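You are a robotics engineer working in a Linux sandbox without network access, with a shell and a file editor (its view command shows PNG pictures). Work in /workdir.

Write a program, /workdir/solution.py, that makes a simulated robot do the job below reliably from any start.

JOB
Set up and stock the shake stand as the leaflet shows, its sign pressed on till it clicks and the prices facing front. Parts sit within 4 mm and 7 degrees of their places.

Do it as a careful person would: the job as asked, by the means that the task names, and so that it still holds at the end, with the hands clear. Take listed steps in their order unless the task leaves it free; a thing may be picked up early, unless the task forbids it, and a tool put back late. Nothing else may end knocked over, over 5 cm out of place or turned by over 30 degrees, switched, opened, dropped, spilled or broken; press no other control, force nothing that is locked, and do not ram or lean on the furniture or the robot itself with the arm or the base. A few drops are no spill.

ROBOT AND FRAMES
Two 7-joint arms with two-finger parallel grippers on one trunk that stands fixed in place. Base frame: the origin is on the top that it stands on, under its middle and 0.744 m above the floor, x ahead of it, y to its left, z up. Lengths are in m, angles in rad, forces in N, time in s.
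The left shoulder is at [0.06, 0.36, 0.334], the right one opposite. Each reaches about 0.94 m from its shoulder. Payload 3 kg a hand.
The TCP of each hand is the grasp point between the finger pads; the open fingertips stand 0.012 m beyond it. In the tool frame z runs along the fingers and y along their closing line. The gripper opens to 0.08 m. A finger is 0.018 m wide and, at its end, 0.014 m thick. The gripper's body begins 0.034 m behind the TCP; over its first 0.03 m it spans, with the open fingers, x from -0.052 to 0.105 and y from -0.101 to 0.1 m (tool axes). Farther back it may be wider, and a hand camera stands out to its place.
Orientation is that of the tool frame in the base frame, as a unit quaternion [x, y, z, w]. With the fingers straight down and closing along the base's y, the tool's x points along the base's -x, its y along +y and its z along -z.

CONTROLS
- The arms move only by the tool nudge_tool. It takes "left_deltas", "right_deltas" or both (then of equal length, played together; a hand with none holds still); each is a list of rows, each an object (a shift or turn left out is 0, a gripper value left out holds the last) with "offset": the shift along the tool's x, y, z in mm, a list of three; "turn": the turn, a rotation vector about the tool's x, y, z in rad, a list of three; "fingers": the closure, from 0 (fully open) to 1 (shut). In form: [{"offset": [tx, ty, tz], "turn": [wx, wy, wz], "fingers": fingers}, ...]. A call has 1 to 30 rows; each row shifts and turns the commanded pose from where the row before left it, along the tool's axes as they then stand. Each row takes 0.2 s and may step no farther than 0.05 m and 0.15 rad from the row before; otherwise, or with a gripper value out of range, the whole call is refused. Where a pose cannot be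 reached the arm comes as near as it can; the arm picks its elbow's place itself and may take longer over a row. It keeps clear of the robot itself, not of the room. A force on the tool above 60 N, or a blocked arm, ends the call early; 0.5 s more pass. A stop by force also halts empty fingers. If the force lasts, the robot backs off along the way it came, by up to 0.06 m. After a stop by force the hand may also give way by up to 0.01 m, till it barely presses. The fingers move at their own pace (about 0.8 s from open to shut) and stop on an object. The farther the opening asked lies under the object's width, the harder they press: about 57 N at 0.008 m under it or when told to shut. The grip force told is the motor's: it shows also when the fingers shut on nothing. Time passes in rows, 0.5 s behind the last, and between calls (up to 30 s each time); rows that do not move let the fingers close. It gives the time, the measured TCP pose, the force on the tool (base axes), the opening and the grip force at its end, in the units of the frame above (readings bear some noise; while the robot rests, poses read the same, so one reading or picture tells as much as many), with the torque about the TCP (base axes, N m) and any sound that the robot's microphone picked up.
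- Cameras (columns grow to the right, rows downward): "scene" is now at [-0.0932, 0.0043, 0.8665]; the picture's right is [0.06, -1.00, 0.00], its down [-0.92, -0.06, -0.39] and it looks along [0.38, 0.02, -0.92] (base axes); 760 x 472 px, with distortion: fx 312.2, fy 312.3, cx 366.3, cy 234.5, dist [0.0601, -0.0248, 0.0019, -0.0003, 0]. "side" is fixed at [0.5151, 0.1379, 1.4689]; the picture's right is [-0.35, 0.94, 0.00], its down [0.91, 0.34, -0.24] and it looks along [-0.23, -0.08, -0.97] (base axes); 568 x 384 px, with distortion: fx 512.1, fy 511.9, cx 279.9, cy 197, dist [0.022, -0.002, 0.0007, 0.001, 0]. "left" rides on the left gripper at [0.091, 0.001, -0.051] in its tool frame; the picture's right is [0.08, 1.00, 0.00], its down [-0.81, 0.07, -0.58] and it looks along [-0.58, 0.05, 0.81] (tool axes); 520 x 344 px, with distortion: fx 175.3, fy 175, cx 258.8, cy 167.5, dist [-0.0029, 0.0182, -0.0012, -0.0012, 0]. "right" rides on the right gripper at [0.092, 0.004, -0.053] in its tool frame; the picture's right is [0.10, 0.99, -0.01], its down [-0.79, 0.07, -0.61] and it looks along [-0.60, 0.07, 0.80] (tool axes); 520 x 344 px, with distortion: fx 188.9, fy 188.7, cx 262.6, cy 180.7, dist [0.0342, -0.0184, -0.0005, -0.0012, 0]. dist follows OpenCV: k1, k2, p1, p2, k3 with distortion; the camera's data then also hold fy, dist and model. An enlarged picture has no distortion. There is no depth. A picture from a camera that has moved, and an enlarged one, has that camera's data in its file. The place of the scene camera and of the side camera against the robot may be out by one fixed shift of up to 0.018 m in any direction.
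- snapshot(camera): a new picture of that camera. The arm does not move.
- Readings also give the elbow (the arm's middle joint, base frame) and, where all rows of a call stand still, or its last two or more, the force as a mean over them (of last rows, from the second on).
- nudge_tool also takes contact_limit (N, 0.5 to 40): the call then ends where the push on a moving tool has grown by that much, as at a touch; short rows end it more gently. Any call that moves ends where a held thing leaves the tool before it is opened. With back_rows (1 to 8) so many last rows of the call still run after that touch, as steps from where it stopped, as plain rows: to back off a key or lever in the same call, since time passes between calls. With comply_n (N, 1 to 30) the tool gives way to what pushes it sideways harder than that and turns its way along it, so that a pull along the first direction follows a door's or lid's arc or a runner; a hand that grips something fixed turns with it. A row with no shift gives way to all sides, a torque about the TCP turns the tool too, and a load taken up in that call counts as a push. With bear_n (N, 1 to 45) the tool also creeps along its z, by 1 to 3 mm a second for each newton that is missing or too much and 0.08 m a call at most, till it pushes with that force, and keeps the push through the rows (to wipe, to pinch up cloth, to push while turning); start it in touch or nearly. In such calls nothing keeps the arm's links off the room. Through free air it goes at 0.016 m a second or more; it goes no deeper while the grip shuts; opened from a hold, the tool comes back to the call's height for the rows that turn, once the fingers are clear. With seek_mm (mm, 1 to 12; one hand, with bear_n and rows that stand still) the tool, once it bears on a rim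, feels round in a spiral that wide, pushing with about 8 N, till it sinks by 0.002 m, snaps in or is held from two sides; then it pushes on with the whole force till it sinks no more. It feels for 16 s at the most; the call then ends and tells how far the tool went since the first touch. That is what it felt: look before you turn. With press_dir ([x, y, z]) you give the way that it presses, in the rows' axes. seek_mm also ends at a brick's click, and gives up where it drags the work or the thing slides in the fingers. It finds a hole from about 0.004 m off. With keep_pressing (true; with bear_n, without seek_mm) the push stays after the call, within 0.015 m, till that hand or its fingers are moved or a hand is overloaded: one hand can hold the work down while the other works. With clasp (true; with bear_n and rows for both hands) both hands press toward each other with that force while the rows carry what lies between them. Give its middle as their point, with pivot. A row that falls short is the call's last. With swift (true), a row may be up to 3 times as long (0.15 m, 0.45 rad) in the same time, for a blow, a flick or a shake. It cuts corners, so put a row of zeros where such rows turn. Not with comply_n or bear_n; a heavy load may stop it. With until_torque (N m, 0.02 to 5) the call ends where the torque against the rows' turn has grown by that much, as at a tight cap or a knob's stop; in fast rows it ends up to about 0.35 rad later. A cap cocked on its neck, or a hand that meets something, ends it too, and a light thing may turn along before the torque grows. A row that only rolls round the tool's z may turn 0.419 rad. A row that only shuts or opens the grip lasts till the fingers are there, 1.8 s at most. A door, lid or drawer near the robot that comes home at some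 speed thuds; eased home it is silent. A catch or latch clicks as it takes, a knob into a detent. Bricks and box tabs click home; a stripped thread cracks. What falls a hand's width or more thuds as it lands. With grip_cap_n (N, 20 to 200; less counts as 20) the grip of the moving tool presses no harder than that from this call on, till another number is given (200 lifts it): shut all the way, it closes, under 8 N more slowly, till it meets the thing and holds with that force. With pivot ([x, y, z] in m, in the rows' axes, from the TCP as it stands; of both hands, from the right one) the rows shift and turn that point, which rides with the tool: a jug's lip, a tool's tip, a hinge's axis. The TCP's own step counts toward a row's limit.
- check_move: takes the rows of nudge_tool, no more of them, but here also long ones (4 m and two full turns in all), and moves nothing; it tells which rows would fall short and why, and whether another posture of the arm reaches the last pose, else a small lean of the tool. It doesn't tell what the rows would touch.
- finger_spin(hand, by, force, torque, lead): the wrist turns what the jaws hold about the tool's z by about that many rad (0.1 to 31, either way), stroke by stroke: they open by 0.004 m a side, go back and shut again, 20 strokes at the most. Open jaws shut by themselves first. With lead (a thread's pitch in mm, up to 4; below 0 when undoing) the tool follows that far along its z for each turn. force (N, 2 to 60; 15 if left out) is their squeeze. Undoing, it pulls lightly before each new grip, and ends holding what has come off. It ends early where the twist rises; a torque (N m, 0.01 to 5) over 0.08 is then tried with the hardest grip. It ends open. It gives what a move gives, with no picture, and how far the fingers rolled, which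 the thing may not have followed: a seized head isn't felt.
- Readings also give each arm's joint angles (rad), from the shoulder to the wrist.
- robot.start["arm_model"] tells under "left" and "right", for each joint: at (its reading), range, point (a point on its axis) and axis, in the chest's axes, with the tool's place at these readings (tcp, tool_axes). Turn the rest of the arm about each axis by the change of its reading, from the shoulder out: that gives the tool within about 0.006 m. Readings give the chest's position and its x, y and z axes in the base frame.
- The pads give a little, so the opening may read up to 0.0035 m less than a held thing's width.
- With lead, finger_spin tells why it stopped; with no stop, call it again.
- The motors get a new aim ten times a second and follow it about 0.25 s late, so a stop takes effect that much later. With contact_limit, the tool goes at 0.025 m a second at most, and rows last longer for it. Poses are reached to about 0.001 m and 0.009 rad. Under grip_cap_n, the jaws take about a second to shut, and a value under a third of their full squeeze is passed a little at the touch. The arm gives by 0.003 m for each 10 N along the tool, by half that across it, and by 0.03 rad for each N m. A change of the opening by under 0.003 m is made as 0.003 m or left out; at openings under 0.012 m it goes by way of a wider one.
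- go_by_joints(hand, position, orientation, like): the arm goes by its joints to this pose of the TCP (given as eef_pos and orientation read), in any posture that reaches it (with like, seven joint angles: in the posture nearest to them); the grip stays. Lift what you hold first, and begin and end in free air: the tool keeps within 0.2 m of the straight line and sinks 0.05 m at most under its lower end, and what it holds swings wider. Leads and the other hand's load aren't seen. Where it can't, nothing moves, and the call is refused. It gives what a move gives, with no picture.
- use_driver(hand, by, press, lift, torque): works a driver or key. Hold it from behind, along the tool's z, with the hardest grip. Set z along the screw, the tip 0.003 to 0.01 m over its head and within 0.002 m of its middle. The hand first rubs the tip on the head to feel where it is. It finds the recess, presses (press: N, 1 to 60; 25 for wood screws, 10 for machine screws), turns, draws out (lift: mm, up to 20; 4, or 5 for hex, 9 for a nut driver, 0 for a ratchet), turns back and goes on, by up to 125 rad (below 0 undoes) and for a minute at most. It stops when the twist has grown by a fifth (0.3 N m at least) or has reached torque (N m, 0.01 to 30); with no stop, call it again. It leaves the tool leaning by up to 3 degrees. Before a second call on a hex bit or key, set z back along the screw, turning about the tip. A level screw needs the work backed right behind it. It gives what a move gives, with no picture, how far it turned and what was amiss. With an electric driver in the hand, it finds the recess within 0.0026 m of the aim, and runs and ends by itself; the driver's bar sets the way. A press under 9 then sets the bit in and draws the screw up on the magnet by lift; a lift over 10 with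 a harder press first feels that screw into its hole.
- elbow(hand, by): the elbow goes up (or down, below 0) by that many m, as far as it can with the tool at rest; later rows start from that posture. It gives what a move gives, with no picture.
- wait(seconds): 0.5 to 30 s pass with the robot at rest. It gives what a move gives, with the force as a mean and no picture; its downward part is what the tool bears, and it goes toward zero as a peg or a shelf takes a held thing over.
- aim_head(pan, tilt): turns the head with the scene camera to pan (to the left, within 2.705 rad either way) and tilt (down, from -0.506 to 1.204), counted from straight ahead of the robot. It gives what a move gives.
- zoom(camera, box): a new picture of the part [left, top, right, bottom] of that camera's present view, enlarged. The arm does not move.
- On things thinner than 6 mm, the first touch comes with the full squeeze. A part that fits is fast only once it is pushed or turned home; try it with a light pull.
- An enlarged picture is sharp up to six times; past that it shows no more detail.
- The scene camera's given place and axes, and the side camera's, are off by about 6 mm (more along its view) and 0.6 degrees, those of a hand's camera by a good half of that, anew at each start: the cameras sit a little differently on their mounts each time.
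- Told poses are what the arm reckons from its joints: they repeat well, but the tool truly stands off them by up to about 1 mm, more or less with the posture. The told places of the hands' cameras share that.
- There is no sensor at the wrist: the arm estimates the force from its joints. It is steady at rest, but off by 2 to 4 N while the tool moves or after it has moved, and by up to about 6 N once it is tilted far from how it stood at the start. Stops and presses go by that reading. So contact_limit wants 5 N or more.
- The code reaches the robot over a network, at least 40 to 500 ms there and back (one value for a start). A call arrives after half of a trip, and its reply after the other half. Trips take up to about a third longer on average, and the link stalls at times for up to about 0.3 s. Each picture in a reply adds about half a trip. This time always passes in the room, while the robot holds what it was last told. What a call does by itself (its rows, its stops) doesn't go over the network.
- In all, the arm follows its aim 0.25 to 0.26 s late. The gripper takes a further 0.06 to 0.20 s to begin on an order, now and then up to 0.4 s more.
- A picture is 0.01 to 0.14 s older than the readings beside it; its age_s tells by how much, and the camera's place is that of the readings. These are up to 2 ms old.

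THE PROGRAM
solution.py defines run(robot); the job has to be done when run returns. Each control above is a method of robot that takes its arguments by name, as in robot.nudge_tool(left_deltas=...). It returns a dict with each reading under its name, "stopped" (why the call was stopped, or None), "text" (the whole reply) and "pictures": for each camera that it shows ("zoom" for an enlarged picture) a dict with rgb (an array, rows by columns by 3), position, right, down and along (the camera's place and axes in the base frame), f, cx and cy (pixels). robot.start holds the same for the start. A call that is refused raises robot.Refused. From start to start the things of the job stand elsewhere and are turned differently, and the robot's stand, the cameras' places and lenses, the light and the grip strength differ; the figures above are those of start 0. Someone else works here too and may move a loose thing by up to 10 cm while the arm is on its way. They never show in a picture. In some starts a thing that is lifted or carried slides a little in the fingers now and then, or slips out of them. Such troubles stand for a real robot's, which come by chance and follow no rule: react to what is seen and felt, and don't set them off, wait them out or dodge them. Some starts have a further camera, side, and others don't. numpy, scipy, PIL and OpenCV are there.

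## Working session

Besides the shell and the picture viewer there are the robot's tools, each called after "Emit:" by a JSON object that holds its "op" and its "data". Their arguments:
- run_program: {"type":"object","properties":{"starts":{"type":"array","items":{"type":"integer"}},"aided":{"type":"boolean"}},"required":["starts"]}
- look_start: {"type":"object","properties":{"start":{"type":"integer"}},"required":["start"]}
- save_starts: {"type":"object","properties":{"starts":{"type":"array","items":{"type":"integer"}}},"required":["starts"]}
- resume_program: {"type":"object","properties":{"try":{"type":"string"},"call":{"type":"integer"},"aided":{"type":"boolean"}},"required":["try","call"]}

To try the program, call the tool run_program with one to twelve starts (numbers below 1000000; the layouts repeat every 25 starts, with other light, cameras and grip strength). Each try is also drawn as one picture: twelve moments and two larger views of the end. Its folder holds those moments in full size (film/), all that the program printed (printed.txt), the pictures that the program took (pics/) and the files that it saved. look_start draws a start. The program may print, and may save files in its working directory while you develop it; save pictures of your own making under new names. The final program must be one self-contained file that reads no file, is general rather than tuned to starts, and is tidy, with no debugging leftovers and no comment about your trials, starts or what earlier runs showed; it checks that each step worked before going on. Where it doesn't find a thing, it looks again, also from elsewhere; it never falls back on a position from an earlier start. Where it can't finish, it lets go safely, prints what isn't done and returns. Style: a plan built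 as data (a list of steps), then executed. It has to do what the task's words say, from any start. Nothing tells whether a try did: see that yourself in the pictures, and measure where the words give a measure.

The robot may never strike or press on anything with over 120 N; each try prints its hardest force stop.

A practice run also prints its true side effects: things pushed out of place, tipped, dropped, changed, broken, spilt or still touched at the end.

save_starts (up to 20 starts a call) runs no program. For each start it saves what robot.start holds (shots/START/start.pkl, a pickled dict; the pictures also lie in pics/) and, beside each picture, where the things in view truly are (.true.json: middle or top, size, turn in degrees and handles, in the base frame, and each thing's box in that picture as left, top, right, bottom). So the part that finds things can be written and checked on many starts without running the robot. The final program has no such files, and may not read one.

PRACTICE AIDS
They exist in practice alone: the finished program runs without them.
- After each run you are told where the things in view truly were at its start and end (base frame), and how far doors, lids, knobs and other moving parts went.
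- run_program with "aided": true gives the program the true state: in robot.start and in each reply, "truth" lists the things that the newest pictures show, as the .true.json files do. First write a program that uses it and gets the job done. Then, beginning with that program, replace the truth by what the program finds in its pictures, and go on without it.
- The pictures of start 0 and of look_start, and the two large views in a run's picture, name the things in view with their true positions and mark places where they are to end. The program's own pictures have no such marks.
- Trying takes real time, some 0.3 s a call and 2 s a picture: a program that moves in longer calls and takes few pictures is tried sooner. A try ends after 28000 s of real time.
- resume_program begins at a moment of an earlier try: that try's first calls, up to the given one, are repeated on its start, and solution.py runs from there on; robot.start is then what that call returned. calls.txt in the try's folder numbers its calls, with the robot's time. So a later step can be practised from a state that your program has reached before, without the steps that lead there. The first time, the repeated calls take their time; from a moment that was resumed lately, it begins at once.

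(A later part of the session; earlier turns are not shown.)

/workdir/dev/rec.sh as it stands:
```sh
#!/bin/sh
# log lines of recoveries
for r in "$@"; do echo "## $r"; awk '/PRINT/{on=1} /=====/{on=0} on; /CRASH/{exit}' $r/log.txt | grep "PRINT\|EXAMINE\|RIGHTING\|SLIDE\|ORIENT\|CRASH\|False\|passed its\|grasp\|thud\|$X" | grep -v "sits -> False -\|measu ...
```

Emit:
{"op": "run_program", "data": {"starts": [302,305,319,320,303,308,311,316], "aided": true}}

```text
start 302: the program ran to its end; ended at 1120 s after 624 calls; force stops 0; side effects: none; picture: runs/037_start302/film.png
truly, at the start (base frame, m): stand base middle [0.374, 0.146, 0.014], turned -8.0 degrees; punched back panel middle [0.465, 0.477, 0.071], turned -55.0 degrees; lane divider middle [0.346, 0.558, 0.025], turned 125.0 degrees; lane divider middle [0.502, 0.338, 0.025], turned 125.0 degrees; price ticket middle [0.379, 0.416, 0.017], turned 125.0 degrees; shake bottle middle [0.202, 0.236, 0.052], turned -97.0 degrees; shake bottle middle [0.464, -0.112, 0.052], turned -81.0 degrees; price ticket middle [0.422, 0.355, 0.017], turned 125.0 degrees; shake bottle middle [0.24, -0.074, 0.052], turned -119.0 degrees; shake bottle middle [0.231, -0.258, 0.052], turned -136.0 degrees; price ticket middle [0.336, 0.477, 0.017], turned 125.0 degrees; shake bottle middle [0.354, -0.214, 0.052], turned -113.0 degrees; shake bottle middle [0.432, -0.031, 0.052], turned 145.0 degrees; header sign middle [0.428, 0.451, 0.025], turned 125.0 degrees; stand leaflet middle [0.649, -0.168, 0.122], turned -89.0 degrees; slotted block middle [0.424, 0.448, -0.001], turned -55.0 degrees
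truly, at the end (base frame, m): stand base middle [0.374, 0.146, 0.014], turned -8.0 degrees; punched back panel middle [0.385, 0.215, 0.079], turned -8.0 degrees; lane divider middle [0.404, 0.144, 0.033], turned -8.0 degrees; lane divider middle [0.345, 0.153, 0.033], turned 172.0 degrees; price ticket middle [0.304, 0.084, 0.025], turned -8.0 degrees; shake bottle middle [0.312, 0.131, 0.066], turned -105.0 degrees; shake bottle middle [0.319, 0.181, 0.066], turned -86.0 degrees; price ticket middle [0.363, 0.075, 0.025], turned -8.0 degrees; shake bottle middle [0.378, 0.173, 0.066], turned -37.0 degrees; shake bottle middle [0.372, 0.12, 0.066], turned 95.0 degrees; price ticket middle [0.424, 0.066, 0.025], turned -8.0 degrees; shake bottle middle [0.431, 0.115, 0.066], turned -91.0 degrees; shake bottle middle [0.437, 0.164, 0.066], turned -163.0 degrees; header sign middle [0.385, 0.215, 0.172], turned 172.0 degrees
truly, parts that move: stapler arm turns from 0 (shut) to 9 (open) degrees: -0 at the start, -0 to -0 on the way, -0 at the end
put in the back left bottle: dropped bottle 198
put in the left ticket: dropped ticket 407
put in the right ticket: dropped ticket 511
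The stand is set up and stocked.
VERDICT worst 2.5

start 305: the program ran to its end; ended at 1502 s after 749 calls; force stops 0; side effects: none; picture: runs/037_start305/film.png
truly, at the start (base frame, m): stand base middle [0.392, -0.178, 0.02], turned 106.0 degrees; punched back panel middle [0.503, 0.143, 0.073], turned -70.0 degrees; lane divider middle [0.416, 0.244, 0.03], turned 110.0 degrees; lane divider middle [0.502, 0.01, 0.03], turned 110.0 degrees; price ticket middle [0.411, 0.109, 0.023], turned 110.0 degrees; shake bottle middle [0.248, -0.358, 0.055], turned 93.0 degrees; shake bottle middle [0.172, -0.616, 0.055], turned -103.0 degrees; price ticket middle [0.435, 0.044, 0.023], turned 110.0 degrees; shake bottle middle [0.293, -0.434, 0.055], turned -85.0 degrees; shake bottle middle [0.347, -0.507, 0.055], turned 24.0 degrees; price ticket middle [0.387, 0.174, 0.023], turned 110.0 degrees; shake bottle middle [0.378, -0.662, 0.055], turned 5.0 degrees; shake bottle middle [0.421, -0.383, 0.055], turned 109.0 degrees; header sign middle [0.463, 0.129, 0.03], turned 110.0 degrees; stand leaflet middle [0.63, -0.555, 0.14], turned -90.0 degrees; slotted block middle [0.459, 0.127, 0.006], turned -70.0 degrees
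truly, at the end (base frame, m): stand base middle [0.392, -0.178, 0.02], turned 106.0 degrees; punched back panel middle [0.329, -0.196, 0.08], turned -74.0 degrees; lane divider middle [0.383, -0.152, 0.038], turned 105.0 degrees; lane divider middle [0.397, -0.205, 0.038], turned 105.0 degrees; price ticket middle [0.471, -0.214, 0.03], turned 106.0 degrees; shake bottle middle [0.429, -0.225, 0.068], turned 78.0 degrees; shake bottle middle [0.381, -0.239, 0.068], turned -29.0 degrees; price ticket middle [0.456, -0.161, 0.03], turned 105.0 degrees; shake bottle middle [0.415, -0.17, 0.068], turned -39.0 degrees; shake bottle middle [0.366, -0.184, 0.068], turned 69.0 degrees; price ticket middle [0.442, -0.106, 0.03], turned 106.0 degrees; shake bottle middle [0.398, -0.118, 0.068], turned 110.0 degrees; shake bottle middle [0.349, -0.132, 0.068], turned -174.0 degrees; header sign middle [0.329, -0.196, 0.167], turned 105.0 degrees; yellow trigger middle [0.324, 0.548, 0.144], turned to -0.0 degrees (shut 0.0, open 20.0); yellow-collared spray head middle [0.324, 0.52, 0.097], turned -90.0 degrees
truly, parts that move: purple trigger turns from 0 (shut) to 20 (open) degrees: -0 at the start, -0 to -0 on the way, -0 at the end; blue trigger turns from 0 (shut) to 20 (open) degrees: -0 at the start, -0 to -0 on the way, -0 at the end; stapler arm turns from 0 (shut) to 9 (open) degrees: -0 at the start, -0 to -0 on the way, -0 at the end; yellow trigger turns from 0 (shut) to 20 (open) degrees: -0 at the start, -0 to -0 on the way, -0 at the end
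put in the middle ticket: dropped ticket 336
put in the left ticket: dropped ticket 523
The stand is set up and stocked.
VERDICT worst 2.4

start 319: the program ran to its end; ended at 678 s after 367 calls; force stops 0; side effects: none; picture: runs/037_start319/film.png
truly, at the start (base frame, m): stand base middle [0.352, 0.154, 0.013], turned -80.0 degrees; punched back panel middle [0.401, 0.459, 0.067], turned -97.0 degrees; lane divider middle [0.37, 0.592, 0.023], turned 83.0 degrees; lane divider middle [0.337, 0.338, 0.023], turned 83.0 degrees; price ticket middle [0.302, 0.472, 0.016], turned 83.0 degrees; shake bottle middle [0.139, 0.147, 0.049], turned -131.0 degrees; shake bottle middle [0.299, -0.117, 0.049], turned 64.0 degrees; price ticket middle [0.293, 0.401, 0.016], turned 83.0 degrees; shake bottle middle [0.169, -0.026, 0.049], turned 157.0 degrees; shake bottle middle [0.358, -0.216, 0.049], turned 161.0 degrees; price ticket middle [0.311, 0.542, 0.016], turned 83.0 degrees; shake bottle middle [0.155, 0.044, 0.049], turned -75.0 degrees; shake bottle middle [0.397, -0.051, 0.049], turned -173.0 degrees; header sign middle [0.358, 0.464, 0.023], turned 83.0 degrees; stand leaflet middle [0.54, -0.227, 0.129], turned -97.0 degrees; calculator middle [0.588, 0.542, -0.001], turned -128.0 degrees
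truly, at the end (base frame, m): stand base middle [0.352, 0.154, 0.013], turned -80.0 degrees; punched back panel middle [0.419, 0.165, 0.074], turned -80.0 degrees; lane divider middle [0.35, 0.182, 0.031], turned 100.0 degrees; lane divider middle [0.359, 0.126, 0.031], turned -80.0 degrees; price ticket middle [0.302, 0.472, 0.016], turned 83.0 degrees; shake bottle middle [0.074, 0.208, 0.014], turned -103.0 degrees; shake bottle middle [0.37, 0.214, 0.062], turned 134.0 degrees; price ticket middle [0.293, 0.401, 0.016], turned 83.0 degrees; shake bottle middle [0.169, -0.026, 0.049], turned 157.0 degrees; shake bottle middle [0.381, 0.158, 0.062], turned -70.0 degrees; price ticket middle [0.311, 0.542, 0.016], turned 83.0 degrees; shake bottle middle [0.155, 0.044, 0.049], turned -75.0 degrees; shake bottle middle [0.39, 0.102, 0.062], turned -103.0 degrees; header sign middle [0.419, 0.165, 0.163], turned 100.0 degrees; slotted block middle [0.353, 0.465, -0.001], turned -97.0 degrees
truly, parts that move: stapler arm turns from 0 (shut) to 9 (open) degrees: -0 at the start, -0 to -0 on the way, -0 at the end
put in the back left bottle: dropped bottle 212
put in the front left bottle: the bottle slipped out of the fingers

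start 320: the program ran to its end; ended at 983 s after 516 calls; force stops 0; side effects: none; picture: runs/037_start320/film.png
truly, at the start (base frame, m): stand base middle [0.527, 0.075, 0.015], turned 96.0 degrees; punched back panel middle [0.331, 0.192, 0.072], turned -96.0 degrees; lane divider middle [0.295, 0.331, 0.026], turned 84.0 degrees; lane divider middle [0.265, 0.065, 0.026], turned 84.0 degrees; price ticket middle [0.226, 0.204, 0.018], turned 84.0 degrees; shake bottle middle [0.372, -0.306, 0.053], turned 81.0 degrees; shake bottle middle [0.284, -0.118, 0.053], turned -164.0 degrees; price ticket middle [0.218, 0.13, 0.018], turned 84.0 degrees; shake bottle middle [0.154, -0.23, 0.053], turned 141.0 degrees; shake bottle middle [0.425, -0.084, 0.053], turned 84.0 degrees; price ticket middle [0.234, 0.278, 0.018], turned 84.0 degrees; shake bottle middle [0.21, -0.323, 0.053], turned 64.0 degrees; shake bottle middle [0.147, -0.064, 0.053], turned 67.0 degrees; header sign middle [0.285, 0.197, 0.026], turned 84.0 degrees; stand leaflet middle [0.598, -0.356, 0.132], turned -91.0 degrees; calculator middle [0.654, 0.41, 0.001], turned -95.0 degrees
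truly, at the end (base frame, m): stand base middle [0.451, 0.089, 0.015], turned 96.0 degrees; punched back panel middle [0.381, 0.081, 0.08], turned -83.0 degrees; lane divider middle [0.452, 0.058, 0.034], turned 96.0 degrees; lane divider middle [0.446, 0.118, 0.034], turned -84.0 degrees; price ticket middle [0.145, 0.249, -0.006], turned 50.0 degrees; shake bottle middle [0.482, 0.032, 0.067], turned 118.0 degrees; shake bottle middle [0.429, 0.025, 0.067], turned -177.0 degrees; price ticket middle [0.523, 0.097, 0.026], turned 97.0 degrees; shake bottle middle [0.476, 0.091, 0.067], turned 117.0 degrees; shake bottle middle [0.421, 0.085, 0.067], turned 90.0 degrees; price ticket middle [0.235, 0.278, 0.018], turned 83.0 degrees; shake bottle middle [0.468, 0.151, 0.067], turned 71.0 degrees; shake bottle middle [0.415, 0.144, 0.067], turned 104.0 degrees; header sign middle [0.381, 0.081, 0.173], turned -84.0 degrees; yellow-collared spray head middle [0.334, 0.718, 0.091], turned -93.0 degrees; purple-collared spray head middle [0.404, 0.715, 0.091], turned -93.0 degrees
put in the back left bottle: dropped bottle 239
put in the left ticket: dropped ticket 443
put in the left ticket: no hand can pick up the ticket that fell
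put in the left ticket: no hand can pick up the ticket that fell
Not done: put in the left ticket; put in the right ticket; check the stand; take the hands clear.
VERDICT worst 60.6 left ticket [60.5, -1.5, -0.3] 1 0 right ticket [-58.3, -1.5, -0.3] 1 0

start 303: the program ran to its end; ended at 594 s after 247 calls; force stops 0; side effects: none; picture: runs/037_start303/film.png
truly, at the start (base frame, m): stand base middle [0.4, 0.125, 0.015], turned 0.0 degrees; punched back panel middle [0.375, 0.404, 0.071], turned -87.0 degrees; lane divider middle [0.317, 0.535, 0.026], turned 93.0 degrees; lane divider middle [0.332, 0.268, 0.026], turned 93.0 degrees; price ticket middle [0.27, 0.398, 0.018], turned 93.0 degrees; shake bottle middle [0.398, -0.167, 0.053], turned 34.0 degrees; shake bottle middle [0.221, -0.007, 0.053], turned -12.0 degrees; price ticket middle [0.274, 0.324, 0.018], turned 93.0 degrees; shake bottle middle [0.099, -0.167, 0.053], turned 17.0 degrees; shake bottle middle [0.205, -0.259, 0.053], turned 100.0 degrees; price ticket middle [0.266, 0.472, 0.018], turned 93.0 degrees; shake bottle middle [0.314, -0.051, 0.053], turned 154.0 degrees; shake bottle middle [0.361, -0.289, 0.053], turned 79.0 degrees; header sign middle [0.329, 0.402, 0.026], turned 93.0 degrees; stand leaflet middle [0.628, -0.252, 0.135], turned -91.0 degrees; calculator middle [0.677, 0.495, 0.001], turned -72.0 degrees
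truly, at the end (base frame, m): stand base middle [0.375, 0.098, 0.015], turned 0.0 degrees; punched back panel middle [0.376, 0.168, 0.079], turned 180.0 degrees; lane divider middle [0.345, 0.101, 0.034], turned 0.0 degrees; lane divider middle [0.332, 0.268, 0.026], turned 93.0 degrees; price ticket middle [0.27, 0.398, 0.018], turned 93.0 degrees; shake bottle middle [0.398, -0.167, 0.053], turned 34.0 degrees; shake bottle middle [0.21, 0.027, 0.053], turned -35.0 degrees; price ticket middle [0.274, 0.324, 0.018], turned 93.0 degrees; shake bottle middle [0.099, -0.167, 0.053], turned 17.0 degrees; shake bottle middle [0.205, -0.259, 0.053], turned 100.0 degrees; price ticket middle [0.266, 0.472, 0.018], turned 93.0 degrees; shake bottle middle [0.314, -0.051, 0.053], turned 154.0 degrees; shake bottle middle [0.361, -0.289, 0.053], turned 79.0 degrees; header sign middle [0.376, 0.168, 0.172], turned 180.0 degrees; yellow-collared spray head middle [0.36, 0.813, 0.09], turned -92.0 degrees; purple-collared spray head middle [0.43, 0.81, 0.09], turned -92.0 degrees
truly, parts that move: stapler arm turns from 0 (shut) to 9 (open) degrees: -0 at the start, -0 to -0 on the way, -0 at the end
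see that the hands can get at the base: dropped bottle 91
put in the right divider: no hand can take the divider to its place
put in the right divider: no hand can take the divider to its place
Not done: put in the right divider; put in the back left bottle; put in the back middle bottle; put in the back right bottle; put in the front left bottle; put in the front middle bottle; put in the front right bottle; put in the middle ticket; put in the left ticket; put in the right ticket; check the stand; take the hands clear.
VERDICT worst 338.7 right divider [1.2, 60.1, 0.5] 0 0 back left bottle [-106.1, -100.2, -12.9] 0 0 back middle bottle [-60.7, -177.6, -12.9] 0 0

start 308: the program ran to its end; ended at 897 s after 402 calls; force stops 0; side effects: none; picture: runs/037_start308/film.png
truly, at the start (base frame, m): stand base middle [0.372, 0.088, 0.018], turned 111.0 degrees; punched back panel middle [0.322, 0.372, 0.073], turned -89.0 degrees; lane divider middle [0.271, 0.501, 0.029], turned 91.0 degrees; lane divider middle [0.274, 0.241, 0.029], turned 91.0 degrees; price ticket middle [0.22, 0.37, 0.021], turned 91.0 degrees; shake bottle middle [0.081, 0.077, 0.055], turned -60.0 degrees; shake bottle middle [0.216, -0.263, 0.055], turned -36.0 degrees; price ticket middle [0.221, 0.298, 0.021], turned -89.0 degrees; shake bottle middle [0.348, -0.151, 0.055], turned -172.0 degrees; shake bottle middle [0.319, -0.232, 0.055], turned -75.0 degrees; price ticket middle [0.219, 0.443, 0.021], turned 91.0 degrees; shake bottle middle [0.181, -0.121, 0.055], turned 11.0 degrees; shake bottle middle [0.198, 0.155, 0.055], turned 77.0 degrees; header sign middle [0.277, 0.371, 0.029], turned 91.0 degrees; stand leaflet middle [0.629, -0.128, 0.134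], turned -84.0 degrees
truly, at the end (base frame, m): stand base middle [0.339, 0.059, 0.018], turned 111.0 degrees; punched back panel middle [0.276, 0.035, 0.081], turned -69.0 degrees; lane divider middle [0.327, 0.085, 0.036], turned -69.0 degrees; lane divider middle [0.348, 0.032, 0.048], turned 112.0 degrees; price ticket middle [0.22, 0.371, 0.021], turned 91.0 degrees; shake bottle middle [0.081, 0.077, 0.055], turned -60.0 degrees; shake bottle middle [0.148, -0.208, 0.019], turned -130.0 degrees; price ticket middle [0.221, 0.299, 0.021], turned -89.0 degrees; shake bottle middle [0.348, -0.151, 0.055], turned -172.0 degrees; shake bottle middle [0.381, -0.301, 0.055], turned -75.0 degrees; price ticket middle [0.219, 0.443, 0.021], turned 91.0 degrees; shake bottle middle [0.2, -0.039, 0.055], turned 41.0 degrees; shake bottle middle [0.499, 0.278, 0.055], turned 77.0 degrees; header sign middle [0.276, 0.035, 0.171], turned -69.0 degrees
truly, parts that move: stapler arm turns from 0 (shut) to 9 (open) degrees: -0 at the start, -0 to -0 on the way, -0 at the end
put in the back left bottle: dropped bottle 266
put in the back left bottle: no hand can pick up the bottle that fell
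put in the back left bottle: no hand can pick up the bottle that fell
Not done: put in the back left bottle; put in the back middle bottle; put in the back right bottle; put in the front left bottle; put in the front middle bottle; put in the front right bottle; put in the middle ticket; put in the left ticket; put in the right ticket; check the stand; take the hands clear.
VERDICT worst 337.5 left divider [-0.8, -1.2, 11.6] 0 13 back left bottle [18.4, 137.0, -13.1] 0 0 back middle bottle [-39.2, 137.0, -13.1] 0 0

start 311: the program ran to its end; ended at 709 s after 372 calls; force stops 0; side effects: none; picture: runs/037_start311/film.png
truly, at the start (base frame, m): stand base middle [0.321, 0.01, 0.023], turned -76.0 degrees; punched back panel middle [0.292, 0.328, 0.083], turned -98.0 degrees; lane divider middle [0.259, 0.475, 0.035], turned 82.0 degrees; lane divider middle [0.218, 0.196, 0.035], turned 82.0 degrees; price ticket middle [0.182, 0.344, 0.026], turned 82.0 degrees; shake bottle middle [0.18, -0.232, 0.063], turned 2.0 degrees; shake bottle middle [0.457, 0.121, 0.063], turned 30.0 degrees; price ticket middle [0.171, 0.267, 0.026], turned 82.0 degrees; shake bottle middle [0.428, -0.274, 0.063], turned 96.0 degrees; shake bottle middle [0.474, -0.16, 0.063], turned 84.0 degrees; price ticket middle [0.193, 0.422, 0.026], turned 82.0 degrees; shake bottle middle [0.291, -0.403, 0.063], turned -108.0 degrees; shake bottle middle [0.291, -0.184, 0.063], turned 105.0 degrees; header sign middle [0.244, 0.335, 0.035], turned 82.0 degrees; stand leaflet middle [0.67, -0.233, 0.141], turned -88.0 degrees; calculator middle [0.567, 0.568, 0.008], turned -27.0 degrees
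truly, at the end (base frame, m): stand base middle [0.321, 0.01, 0.023], turned -76.0 degrees; punched back panel middle [0.393, 0.028, 0.091], turned -76.0 degrees; lane divider middle [0.333, -0.019, 0.043], turned -76.0 degrees; lane divider middle [0.316, 0.041, 0.043], turned -76.0 degrees; price ticket middle [0.182, 0.344, 0.026], turned 82.0 degrees; shake bottle middle [0.18, -0.232, 0.063], turned 2.0 degrees; shake bottle middle [0.337, 0.079, 0.077], turned 164.0 degrees; price ticket middle [0.171, 0.266, 0.026], turned 82.0 degrees; shake bottle middle [0.428, -0.274, 0.063], turned 96.0 degrees; shake bottle middle [0.353, 0.018, 0.077], turned 128.0 degrees; price ticket middle [0.193, 0.421, 0.026], turned 82.0 degrees; shake bottle middle [0.291, -0.403, 0.063], turned -108.0 degrees; shake bottle middle [0.297, -0.315, 0.024], turned -86.0 degrees; header sign middle [0.393, 0.028, 0.189], turned 104.0 degrees
truly, parts that move: stapler arm turns from 0 (shut) to 9 (open) degrees: -0 at the start, -0 to -0 on the way, -0 at the end
put in the back right bottle: dropped bottle 269
put in the back right bottle: the fingers did not get the bottle
put in the back right bottle: the fingers did not get the bottle
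Not done: put in the back right bottle; put in the front left bottle; put in the front middle bottle; put in the front right bottle; put in the middle ticket; put in the left ticket; put in the right ticket; check the stand; take the hands clear.
VERDICT worst 348.2 back right bottle [-63.5, 1.6, -0.4] 0 0 front left bottle [-1.2, 57.2, -0.4] 0 0 front middle bottle [-0.8, 58.0, -0.4] 0 0

start 316: the program ran to its end; ended at 1515 s after 813 calls; force stops 0; side effects: none; picture: runs/037_start316/film.png
truly, at the start (base frame, m): stand base middle [0.214, 0.109, 0.018], turned -127.0 degrees; punched back panel middle [0.433, 0.439, 0.076], turned -81.0 degrees; lane divider middle [0.36, 0.567, 0.029], turned 99.0 degrees; lane divider middle [0.403, 0.295, 0.029], turned 99.0 degrees; price ticket middle [0.326, 0.422, 0.021], turned 99.0 degrees; shake bottle middle [0.515, 0.071, 0.056], turned -89.0 degrees; shake bottle middle [0.437, 0.04, 0.056], turned 157.0 degrees; price ticket middle [0.338, 0.347, 0.021], turned 99.0 degrees; shake bottle middle [0.349, -0.155, 0.056], turned -162.0 degrees; shake bottle middle [0.36, -0.285, 0.056], turned 10.0 degrees; price ticket middle [0.314, 0.498, 0.021], turned 99.0 degrees; shake bottle middle [0.413, -0.168, 0.056], turned 105.0 degrees; shake bottle middle [0.284, -0.093, 0.056], turned -139.0 degrees; header sign middle [0.386, 0.432, 0.029], turned 99.0 degrees; stand leaflet middle [0.575, -0.257, 0.126], turned -91.0 degrees; slotted block middle [0.381, 0.431, 0.002], turned -81.0 degrees
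truly, at the end (base frame, m): stand base middle [0.304, 0.021, 0.018], turned -127.0 degrees; punched back panel middle [0.362, -0.024, 0.084], turned -127.0 degrees; lane divider middle [0.288, -0.005, 0.037], turned -127.0 degrees; lane divider middle [0.325, 0.043, 0.037], turned 53.0 degrees; price ticket middle [0.282, 0.115, 0.029], turned -127.0 degrees; shake bottle middle [0.366, 0.051, 0.071], turned -97.0 degrees; shake bottle middle [0.321, 0.084, 0.071], turned -38.0 degrees; price ticket middle [0.246, 0.066, 0.029], turned -127.0 degrees; shake bottle middle [0.33, 0.002, 0.071], turned -109.0 degrees; shake bottle middle [0.285, 0.034, 0.071], turned 3.0 degrees; price ticket middle [0.208, 0.016, 0.029], turned -127.0 degrees; shake bottle middle [0.246, -0.014, 0.071], turned 98.0 degrees; shake bottle middle [0.291, -0.046, 0.071], turned -116.0 degrees; header sign middle [0.362, -0.024, 0.18], turned 53.0 degrees; blue-collared spray head middle [0.526, 0.837, 0.092], turned -93.0 degrees
truly, parts that move: stapler arm turns from 0 (shut) to 9 (open) degrees: -0 at the start, -0 to -0 on the way, -0 at the end
put in the right divider: the divider cannot be set down as it is held
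put in the back left bottle: dropped bottle 358
put in the middle ticket: dropped ticket 554
put in the left ticket: dropped ticket 676
The stand is set up and stocked.
VERDICT worst 1.8
```

```bash
cd /workdir; grep -A30 CRASH runs/037_start319/log.txt | grep -v "^ *[~^]*$" | tail -12 | cut -c1-160; X=zzz W=150 dev/rec.sh runs/037_start311 runs/037_start308 | head -24; echo; sed -n '/===== put in the left divider/,/===== put in the back left/p' runs/037_start308/log.txt | cut -c1-190 | head -40
```

```text
    if not carry_out(job, step):
  File "solution.py", line 3006, in g
    r=f(*a,**k)
  File "solution.py", line 2935, in carry_out
    step.action(job, *step.arguments)
  File "solution.py", line 2801, in fill
    if self.sits(seat, views):
  File "solution.py", line 3006, in g
    r=f(*a,**k)
  File "solution.py", line 2819, in sits
    scene, part = self.scene, seat.parts(self.scene)[0]
IndexError: list index out of range
## runs/037_start311
269 P: dropped bottle 269
306 EXAMINE True bottle [297,-318,24] [1,-0,-0.01] askew  TRUE [0.2,0.5,0.4] yaw 0.3 tilt 90
306 RIGHTING bottle left w52 at[7,0,28] tilt10->flat(T) [520,165,26] c3.5
318 P: the fingers did not get the bottle
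356 EXAMINE True bottle [298,-316,24] [1,-0,-0.01] askew  TRUE [-0.3,0.2,0.6] yaw 0.5 tilt 90
356 RIGHTING bottle left w52 at[7,0,28] tilt10->flat(T) [520,165,26] c4.2
367 P: the fingers did not get the bottle
371 P: put in the back right bottle; put in the front left bottle; put in the front middle bottle; put in the front right bottle; put in the middle ti
371 PRINT VERDICT worst 348.2 back right bottle [-63.5,1.6,-0.4] 0 0 front left bottle [-1.2,57.2,-0.4] 0 0 front middle bottle [-0.8,58,-0.4] 0 0
## runs/037_start308
266 P: dropped bottle 266
308 EXAMINE True bottle [148,-209,19] [1,-0,-0.01] askew  TRUE [0.1,0.6,0.6] yaw -1.2 tilt 90
322 grasp -> 0.032 0.0326 34.8
340 grasp -> 0.0329 0.0326 34.7
351 P: no hand can pick up the bottle that fell
395 EXAMINE True bottle [148,-209,19] [1,-0,-0.01] askew  TRUE [0.2,0.6,0.7] yaw -1.0 tilt 90
395 P: no hand can pick up the bottle that fell
401 P: put in the back left bottle; put in the back middle bottle; put in the back right bottle; put in the front left bottle; put in the front middle
401 PRINT VERDICT worst 337.5 left divider [-0.8,-1.2,11.6] 0 13 back left bottle [18.4,137,-13.1] 0 0 back middle bottle [-39.2,137,-13.1] 0 0

[185|423|520] carry_out ===== put in the left divider
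[185|423|520] sits -> False -
[185|423|524] next_move -> right divider None cost 0.53 grip 0.20 direct
[185|423|524] bring
[192|443|535]   measure rack [42] True 0.93/0.94 moved [-0.4, -0.1, 0.0] [0.0, 0.0, -0.1] TRUE [-0.4, -0.4, 0.6] yaw 0.2 tilt 0
[193|443|536]   measure divider [43] True 0.90/0.90 moved [0.0, 0.1, -0.1] [-0.1, 0.0, 0.0] TRUE [-0.3, 0.7, 0.7] yaw 0.2 tilt 0
[196|452|541] grasp -> 0.003 0.0029 35.1
[203|462|556]   measure divider [44] True 1.00/1.00 moved [1.0, -0.3, 0.1] [0.1, 0.0, 0.1] TRUE [-0.7, 0.2, 0.2] yaw 0.3 tilt 0
[204|462|557]   measure base [45] True 0.89/0.88 moved [0.5, 0.1, 0.0] [0.0, 0.0, -0.0] TRUE [-0.1, 1.1, 0.2] yaw -0.6 tilt 0
[206|469|566]    ! nudge_tool stopped in row 6 (right hand): touch None
[207|471|568]    ! nudge_tool stopped in row 2 (right hand): touch None
[208|472|571]    ! nudge_tool stopped in row 2 (right hand): touch None
[208|472|571] sink -> False left [0.2, 0.3, 21.7] open 0.003 F [-1.3, -0.1, 1.6]
[210|476|577]    ! nudge_tool stopped in row 6 (right hand): touch None
[211|477|579]    ! nudge_tool stopped in row 3 (right hand): touch None
[211|477|579] sink -> False left [0.6, -0.3, 21.8] open 0.003 F [0.7, 1.3, -1.4]
[213|481|585]    ! nudge_tool stopped in row 7 (right hand): touch None
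[214|483|587]    ! nudge_tool stopped in row 2 (right hand): touch None
[214|483|587] sink -> False left [-0.3, 0.4, 20.0] open 0.003 F [1.2, 2.0, -1.5]
[216|487|593]    ! nudge_tool stopped in row 7 (right hand): touch None
[217|488|595]    ! nudge_tool stopped in row 2 (right hand): touch None
[217|488|595] sink -> False left [0.5, 0.2, 18.7] open 0.003 F [0.5, 1.3, -0.6]
[219|492|602]    ! nudge_tool stopped in row 7 (right hand): touch None
[220|494|604]    ! nudge_tool stopped in row 2 (right hand): touch None
[220|494|604] sink -> False left [-0.6, -0.8, 18.0] open 0.003 F [0.1, 2.0, -0.9]
[222|498|611]    ! nudge_tool stopped in row 8 (right hand): touch None
[223|499|613]    ! nudge_tool stopped in row 2 (right hand): touch None
[223|499|613] sink -> False left [0.4, 1.0, 16.6] open 0.003 F [0.7, 4.6, 0.5]
[225|503|619]    ! nudge_tool stopped in row 7 (right hand): touch None
[226|505|622]    ! nudge_tool stopped in row 2 (right hand): touch None
[226|505|622] sink -> True left [-0.0, -0.6, 15.6] open 0.003 F [0.5, 2.1, -1.9]
[229|510|626]   measure divider [46] True 0.87/0.80 moved [1.5, -0.4, 0.1] [0.2, 0.0, 0.4] TRUE [-2.3, 0.3, 11.5] yaw 0.0 tilt 13
[229|510|626] sits -> True [1.6, 0.4]
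[229|510|626] carry_out ===== put in the right divider
[229|510|626] sits -> False -
[229|510|628] next_move -> left divider None cost 1.44 grip 0.20 direct
[229|510|628] bring
[231|513|631]    ODD POSTURE right [0.473, 0.227, 0.398, 2.08, 0.08, 1.162, -2.688] [-0.364, -0.036, 0.199, 2.09, 0.04, 1.231, -1.344] [-0.208, -0.037, 0.045, 2.091, 0.037, 1.229, -1.342]
[236|528|639]   measure rack [47] True 1.00/1.00 moved [-0.9, -0.1, 0.0] [0.0, 0.0, 0.0] TRUE [0.5, -0.3, 0.6] yaw 0.2 tilt 0
[237|528|640]   measure divider [48] True 1.00/1.00 moved [0.5, 0.1, -0.0] [-0.1, 0.0, 0.1] TRUE [-1.0, -0.1, 0.7] yaw 0.1 tilt 0
```

```bash
cd /workdir && sed -n '/===== put in the right divider/,/===== put in the back left/p' runs/037_start316/log.txt | grep -v "fit_support\|measure bottle" | cut -c1-170 | head -24; echo; grep "ROUTE\|DRAG\|LOCATE base\|next_move" runs/037_start303/log.txt | cut -c1-170 | head -16
```

```text
[231|437|560] carry_out ===== put in the right divider
[231|437|560] sits -> False -
[231|437|561] next_move -> left divider None cost 1.03 grip 0.00 direct
[231|437|561] bring
[237|445|567]   measure rack [51] True 0.99/0.98 moved [-0.6, -0.0, 0.0] [0.0, 0.0, -0.0] TRUE [0.2, 0.5, -0.1] yaw -0.0 tilt 0
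[238|445|567]   measure divider [52] True 1.00/1.00 moved [-0.3, 0.0, -0.0] [0.0, -0.0, 0.0] TRUE [0.4, -0.0, 0.4] yaw -0.0 tilt 0
[241|452|572] grasp -> 0.0031 0.0031 56.1
[249|463|587]   measure divider [53] True 0.94/0.95 moved [-2.2, 0.2, -0.1] [-0.0, -0.0, 0.1] TRUE [3.5, -0.3, 0.7] yaw 0.3 tilt 0
[250|463|588]   measure base [54] True 1.00/0.99 moved [-0.0, -0.3, 0.0] [0.0, 0.0, 0.0] TRUE [-0.5, 0.7, 0.7] yaw 0.0 tilt 0
[252|469|595]    ! nudge_tool stopped in row 4 (left hand): touch None
[253|470|597]    ! nudge_tool stopped in row 2 (left hand): touch None
[254|471|599]    ! nudge_tool stopped in row 2 (left hand): touch None
[254|471|599] sink -> False left [0.1, 0.1, 32.6] open 0.0031 F [1.3, -0.4, 1.1]
[256|474|603]    ! nudge_tool stopped in row 4 (left hand): touch None
[257|475|605]    ! nudge_tool stopped in row 2 (left hand): touch None
[257|475|605] sink -> False left [-0.0, 0.3, 32.3] open 0.0031 F [1.7, 0.4, 1.2]
[259|478|609]    ! nudge_tool stopped in row 4 (left hand): touch None
[260|479|611]    ! nudge_tool stopped in row 2 (left hand): touch None
[260|479|611] sink -> False left [0.0, -0.2, 31.1] open 0.0031 F [1.4, 0.3, 0.5]
[262|482|615]    ! nudge_tool stopped in row 4 (left hand): touch None
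[263|483|617]    ! nudge_tool stopped in row 2 (left hand): touch None
[263|483|617] sink -> False left [0.1, -0.2, 31.3] open 0.0031 F [0.2, -0.7, 0.7]
[265|485|621]    ! nudge_tool stopped in row 4 (left hand): touch None
[266|487|623]    ! nudge_tool stopped in row 2 (left hand): touch None

[23|44|50] locate -> LOCATE base True ([397.0, 121.0, -5.0], 0)
[78|156|157] next_move -> left panel None cost 1.09 grip 0.20 direct
[78|156|159] next_move -> left sign None cost 0.89 grip 0.05 direct
[78|156|181] next_move -> left divider None cost 0.91 grip 0.20 direct
[78|156|299] next_move -> left panel None cost 1.12 grip 0.20 direct
[78|156|300] next_move -> left sign None cost 0.89 grip 0.05 direct
[78|156|307] next_move -> left divider None cost 1.06 grip 0.20 direct
[78|156|370] next_move -> left panel None cost 1.10 grip 0.20 direct
[78|156|371] next_move -> left sign None cost 0.92 grip 0.05 direct
[78|156|376] next_move -> left divider None cost 1.32 grip 0.20 direct
[78|156|434] next_move -> left panel None cost 1.15 grip 0.20 direct
[78|156|435] next_move -> left sign None cost 0.90 grip 0.05 direct
[78|156|442] next_move -> left divider None cost 1.53 grip 0.45 direct
[78|156|446] next_move -> left divider None cost 4.99 grip 2.63 direct
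[78|156|453] next_move -> right bottle 0 cost 0.78 grip 0.20 direct
[78|156|461] next_move -> left bottle 1 cost 1.10 grip 0.20 direct
```

```bash
cd /workdir; wc -l src/*.py; ls runs | tail -30; cat src/90_plan.py
```

```text
    86 src/10_geometry.py
   128 src/20_arm.py
   130 src/30_solids.py
   125 src/40_views.py
   176 src/45_things.py
   143 src/47_fit.py
   106 src/48_find.py
   121 src/49_strays.py
   102 src/50_rig.py
   205 src/60_motion.py
   219 src/65_scene.py
   263 src/67_survey.py
   140 src/68_search.py
   280 src/70_grasps.py
    61 src/75_stand.py
   120 src/77_room.py
    50 src/78_righting.py
   271 src/80_handling.py
   224 src/90_plan.py
  2950 total
034_start22
034_start23
034_start24
034_start54
034_start57
034_start59
034_start62
035_start302
035_start305
035_start306
035_start310
035_start319
035_start321
035_start323
036_start302
036_start305
036_start306
036_start310
036_start314
036_start319
036_start320
036_start324
037_start302
037_start303
037_start305
037_start308
037_start311
037_start316
037_start319
037_start320


# ---------------------------------------------------------------------------
# The job
# ---------------------------------------------------------------------------

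TRIES, LIKE_TRIES = 10, 4
RACK_STEP = 0.033
WITHIN = 0.003, np.radians(5)
SHOVABLE = 0.008, np.radians(12)


class Job:
    """The actions that the plan's steps name."""

    def __init__(self, robot):
        self.rig = Rig(robot)
        self.scene = Scene(self.rig)
        self.survey = Survey(self.scene)
        self.search = Search(self.survey)
        self.handler = Handler(self.scene)

    def draw_in_hands(self):
        for hand in HANDS:
            self.rig.glide(hand, shift(-0.14, 0, 0.08) @ self.rig.pose(hand), speed=0.2)

    def find_leaflet(self):
        self.survey.seek("the leaflet", self.survey.find_leaflet)

    def find_base(self):
        self.survey.find_base()
        self.survey.calibrate()

    def read_leaflet(self):
        self.survey.read_leaflet()

    def find_parts(self):
        self.survey.find_rack()
        self.survey.seek("the bottles", self.survey.find_bottles)

    def read_tickets(self):
        self.survey.read_tickets()

    def make_room(self, *seats):
        """If the hands cannot get at all the seats, drags the base to where they can; bottles in its way go first."""
        scene, route = self.scene, route_to_better_place(self.scene, seats)
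        room = swept_room(scene, route)
        while move := next_clearing(scene, room):
            self.handler.bring(move)
        for offset in scene.the("base").pose[:3, 3] + route[1:]:
            self.drag(scene.the("base"), offset - scene.the("base").pose[:3, 3])

    def free_tickets(self):
        """If the tickets stand too close to the robot to be taken, drags the rack a little away by the sign."""
        scene, emptied = self.scene, self.scene.imagined("sign", "divider")
        if not all(within_reach(emptied, ticket, ticket.spot, 4.5) for ticket in emptied.every("ticket")):
            across = scene.the("rack").pose[:3, 1]
            step = RACK_STEP * np.sign(across[0]) * across
            if Slideway(scene, scene.the("rack")).is_free(0 * step, step):
                self.drag(scene.the("sign"), step)

    def drag(self, part, step):
        lowest = part.stack[0]
        goal = shift(*step) @ lowest.pose
        self.handler.drag(best_drag(self.scene, part, step))
        if not self.survey.locate(lowest, lowest.pose):
            raise Missing(f"the {lowest.kind} is not where it was dragged to")
        if gap_between(lowest.pose, goal)[0] > 0.015:
            raise Trouble(f"the {lowest.kind} did not come along")

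    def fill(self, seat):
        """Brings a fitting part to a seat, and sees that it sits there."""
        scene, views = self.scene, []
        for _ in range(4):
            if self.sits(seat, views):
                return
            parts, spot = seat.parts(scene), seat.spot(scene)
            if parts[0].seat and (seat.kind == "sign" or all(np.less(miss_of(scene, parts[0]), SHOVABLE))):
                move = best_move(scene, parts[0], as_it_stands(parts[0]), spot)
                if not move:
                    raise NoWay(f"no hand can set the {seat.name} right")
                self.handler.shove(move)
            else:
                move = next_move(scene, parts, spot)
                self.handler.bring(move)
            if move.spot is spot:
                seat.settle(scene, move.part)
                views = [] if seat.kind in ("panel", "sign") else [scene.picture(move.hand, scene.points(move.part))]
        raise Trouble(f"the {seat.name} does not sit in its place")

    def sits(self, seat, views):
        """Whether a seat holds its part just right; looks from two sides unless the views show that it does."""
        scene, part = self.scene, seat.parts(self.scene)[0]
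        if not part.seat:
            return False
        if not (scene.measure(part, views, PLAY[part.kind]) and all(np.less(miss_of(scene, part), WITHIN))):
            part.pose = part.spot.pose
            views = self.side_views(part)
            for thing in part.stack[1:]:
                if not any(scene.measure(thing, views, spreads) for spreads in (PLAY[thing.kind], ASKEW)):
                    scene.lose(thing)
                    raise Missing(f"the {thing.kind} is not in its place")
        return part.clicked == part.spot.clips and all(np.less(miss_of(scene, part), WITHIN))

    def side_views(self, *parts):
        """Views of parts in the stand from its left and from its right, from where the base is measured too."""
        scene, base, views, base_views = self.scene, self.scene.the("base"), [], []
        for azimuths in ((-65, -35, 35, 65), (-115, -145, 145, 115)):
            ways = directions(azimuths, (45, 65), base.pose)
            views.append(scene.look_at(scene.points(*parts), ways, 0.27, scene.solids(parts)))
            base_views.append(scene.picture(views[-1].camera, scene.points(base)))
        if not scene.measure(base, base_views, PLAY["base"], 0.5):
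            raise Missing("the base is no longer where it was")
        return views

    def check(self, *seats):
        """Looks the finished stand over, and sets right what has shifted."""
        self.survey.read_tickets()
        views = self.side_views(*[seat.parts(self.scene)[0] for seat in seats])
        self.scene.measure(self.scene.the("panel"), views, PLAY["panel"])
        for seat in seats:
            if not self.sits(seat, views):
                self.fill(seat)

    def clear_hands(self):
        for hand in HANDS:
            self.scene.travel(hand, PARKED)

    def recover(self):
        """Gets back to a known table, empty hands and parts that stand upright."""
        self.handler.note_losses()
        self.search.look_again()
        for hand in list(self.scene.held):
            self.handler.put_away(hand)
        self.search.find_lost()
        for part in self.scene.things:
            if part.fallen:
                self.stand_up(part)

    def stand_up(self, part):
        """Stands a fallen part upright again, in as many moves as that takes."""
        for _ in range(10):
            if part.kind == "ticket" and not part.askew:
                self.search.orient(part)
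            if not part.askew:
                part.fallen = False
                return
            self.pick_up(part)
            self.search.find_lost()
        raise Trouble(f"the {part.kind} that fell does not stay upright")

    def pick_up(self, part):
        """Takes a fallen part one stage on. If it is hard to get at, slides it into the open or moves bottles away."""
        scene, stages = self.scene, righting_spots(self.scene, part)
        for most, slides in ((7, 3), (20, 5)):
            if move := righting_move(scene, part, part.spot, stages, most):
                return self.handler.bring(move)
            if part.kind != "bottle" and abs(part.pose[2, 1]) > 0.8 and part.slides < slides:
                if move := sliding_move(scene, part):
                    return self.handler.slide(move)
            with suppress(NoWay):
                move = next_clearing(scene, [solid.grown(0.08) for solid in part.solids(scene.scale)])
            if move:
                return self.handler.bring(move)
        raise NoWay(f"no hand can pick up the {part.kind} that fell")

    def give_up(self):
        """Sets down what is still held, and takes the hands clear."""
        self.handler.note_losses()
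        for release in (self.handler.put_away, self.handler.set_down_below):
            for hand in list(self.scene.held):
                with suppress(Trouble):
                    release(hand)
        with suppress(Trouble):
            self.clear_hands()


@dataclass
class Step:
    title: str
    action: object
    arguments: tuple = ()


def make_plan():
    panel, sign, *others = seats = stand_seats()
    return [Step("draw the hands in", Job.draw_in_hands),
            Step("find the leaflet", Job.find_leaflet),
            Step("find the base", Job.find_base),
            Step("read the leaflet", Job.read_leaflet),
            Step("find the parts and the bottles", Job.find_parts),
            Step("read the price tickets", Job.read_tickets),
            Step("see that the hands can get at the base", Job.make_room, seats),
            Step("stand the back panel in the base", Job.fill, (panel,)),
            Step("see that the hands can get at the tickets", Job.free_tickets),
            Step("press the sign on till it clicks", Job.fill, (sign,)),
            *[Step(f"put in the {seat.name}", Job.fill, (seat,)) for seat in others],
            Step("check the stand", Job.check, [seat for seat in seats if seat.kind not in ("panel", "divider")]),
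            Step("take the hands clear", Job.clear_hands)]


def carry_out(job, step):
    """Does a step, and tries it again after any trouble that does not keep coming back; tells whether it is done."""
    troubles = []
    while len(troubles) < TRIES and all(troubles.count(trouble) < LIKE_TRIES for trouble in troubles):
        try:
            if troubles:
                job.recover()
            step.action(job, *step.arguments)
            return True
        except Trouble as trouble:
            print(f"{step.title}: {trouble}")
            troubles.append(str(trouble))
    return False


def run(robot):
    job, plan = Job(robot), make_plan()
    for number, step in enumerate(plan):
        if not carry_out(job, step):
            job.give_up()
            print(f"Not done: {'; '.join(later.title for later in plan[number:])}.")
            return
    print("The stand is set up and stocked.")
```

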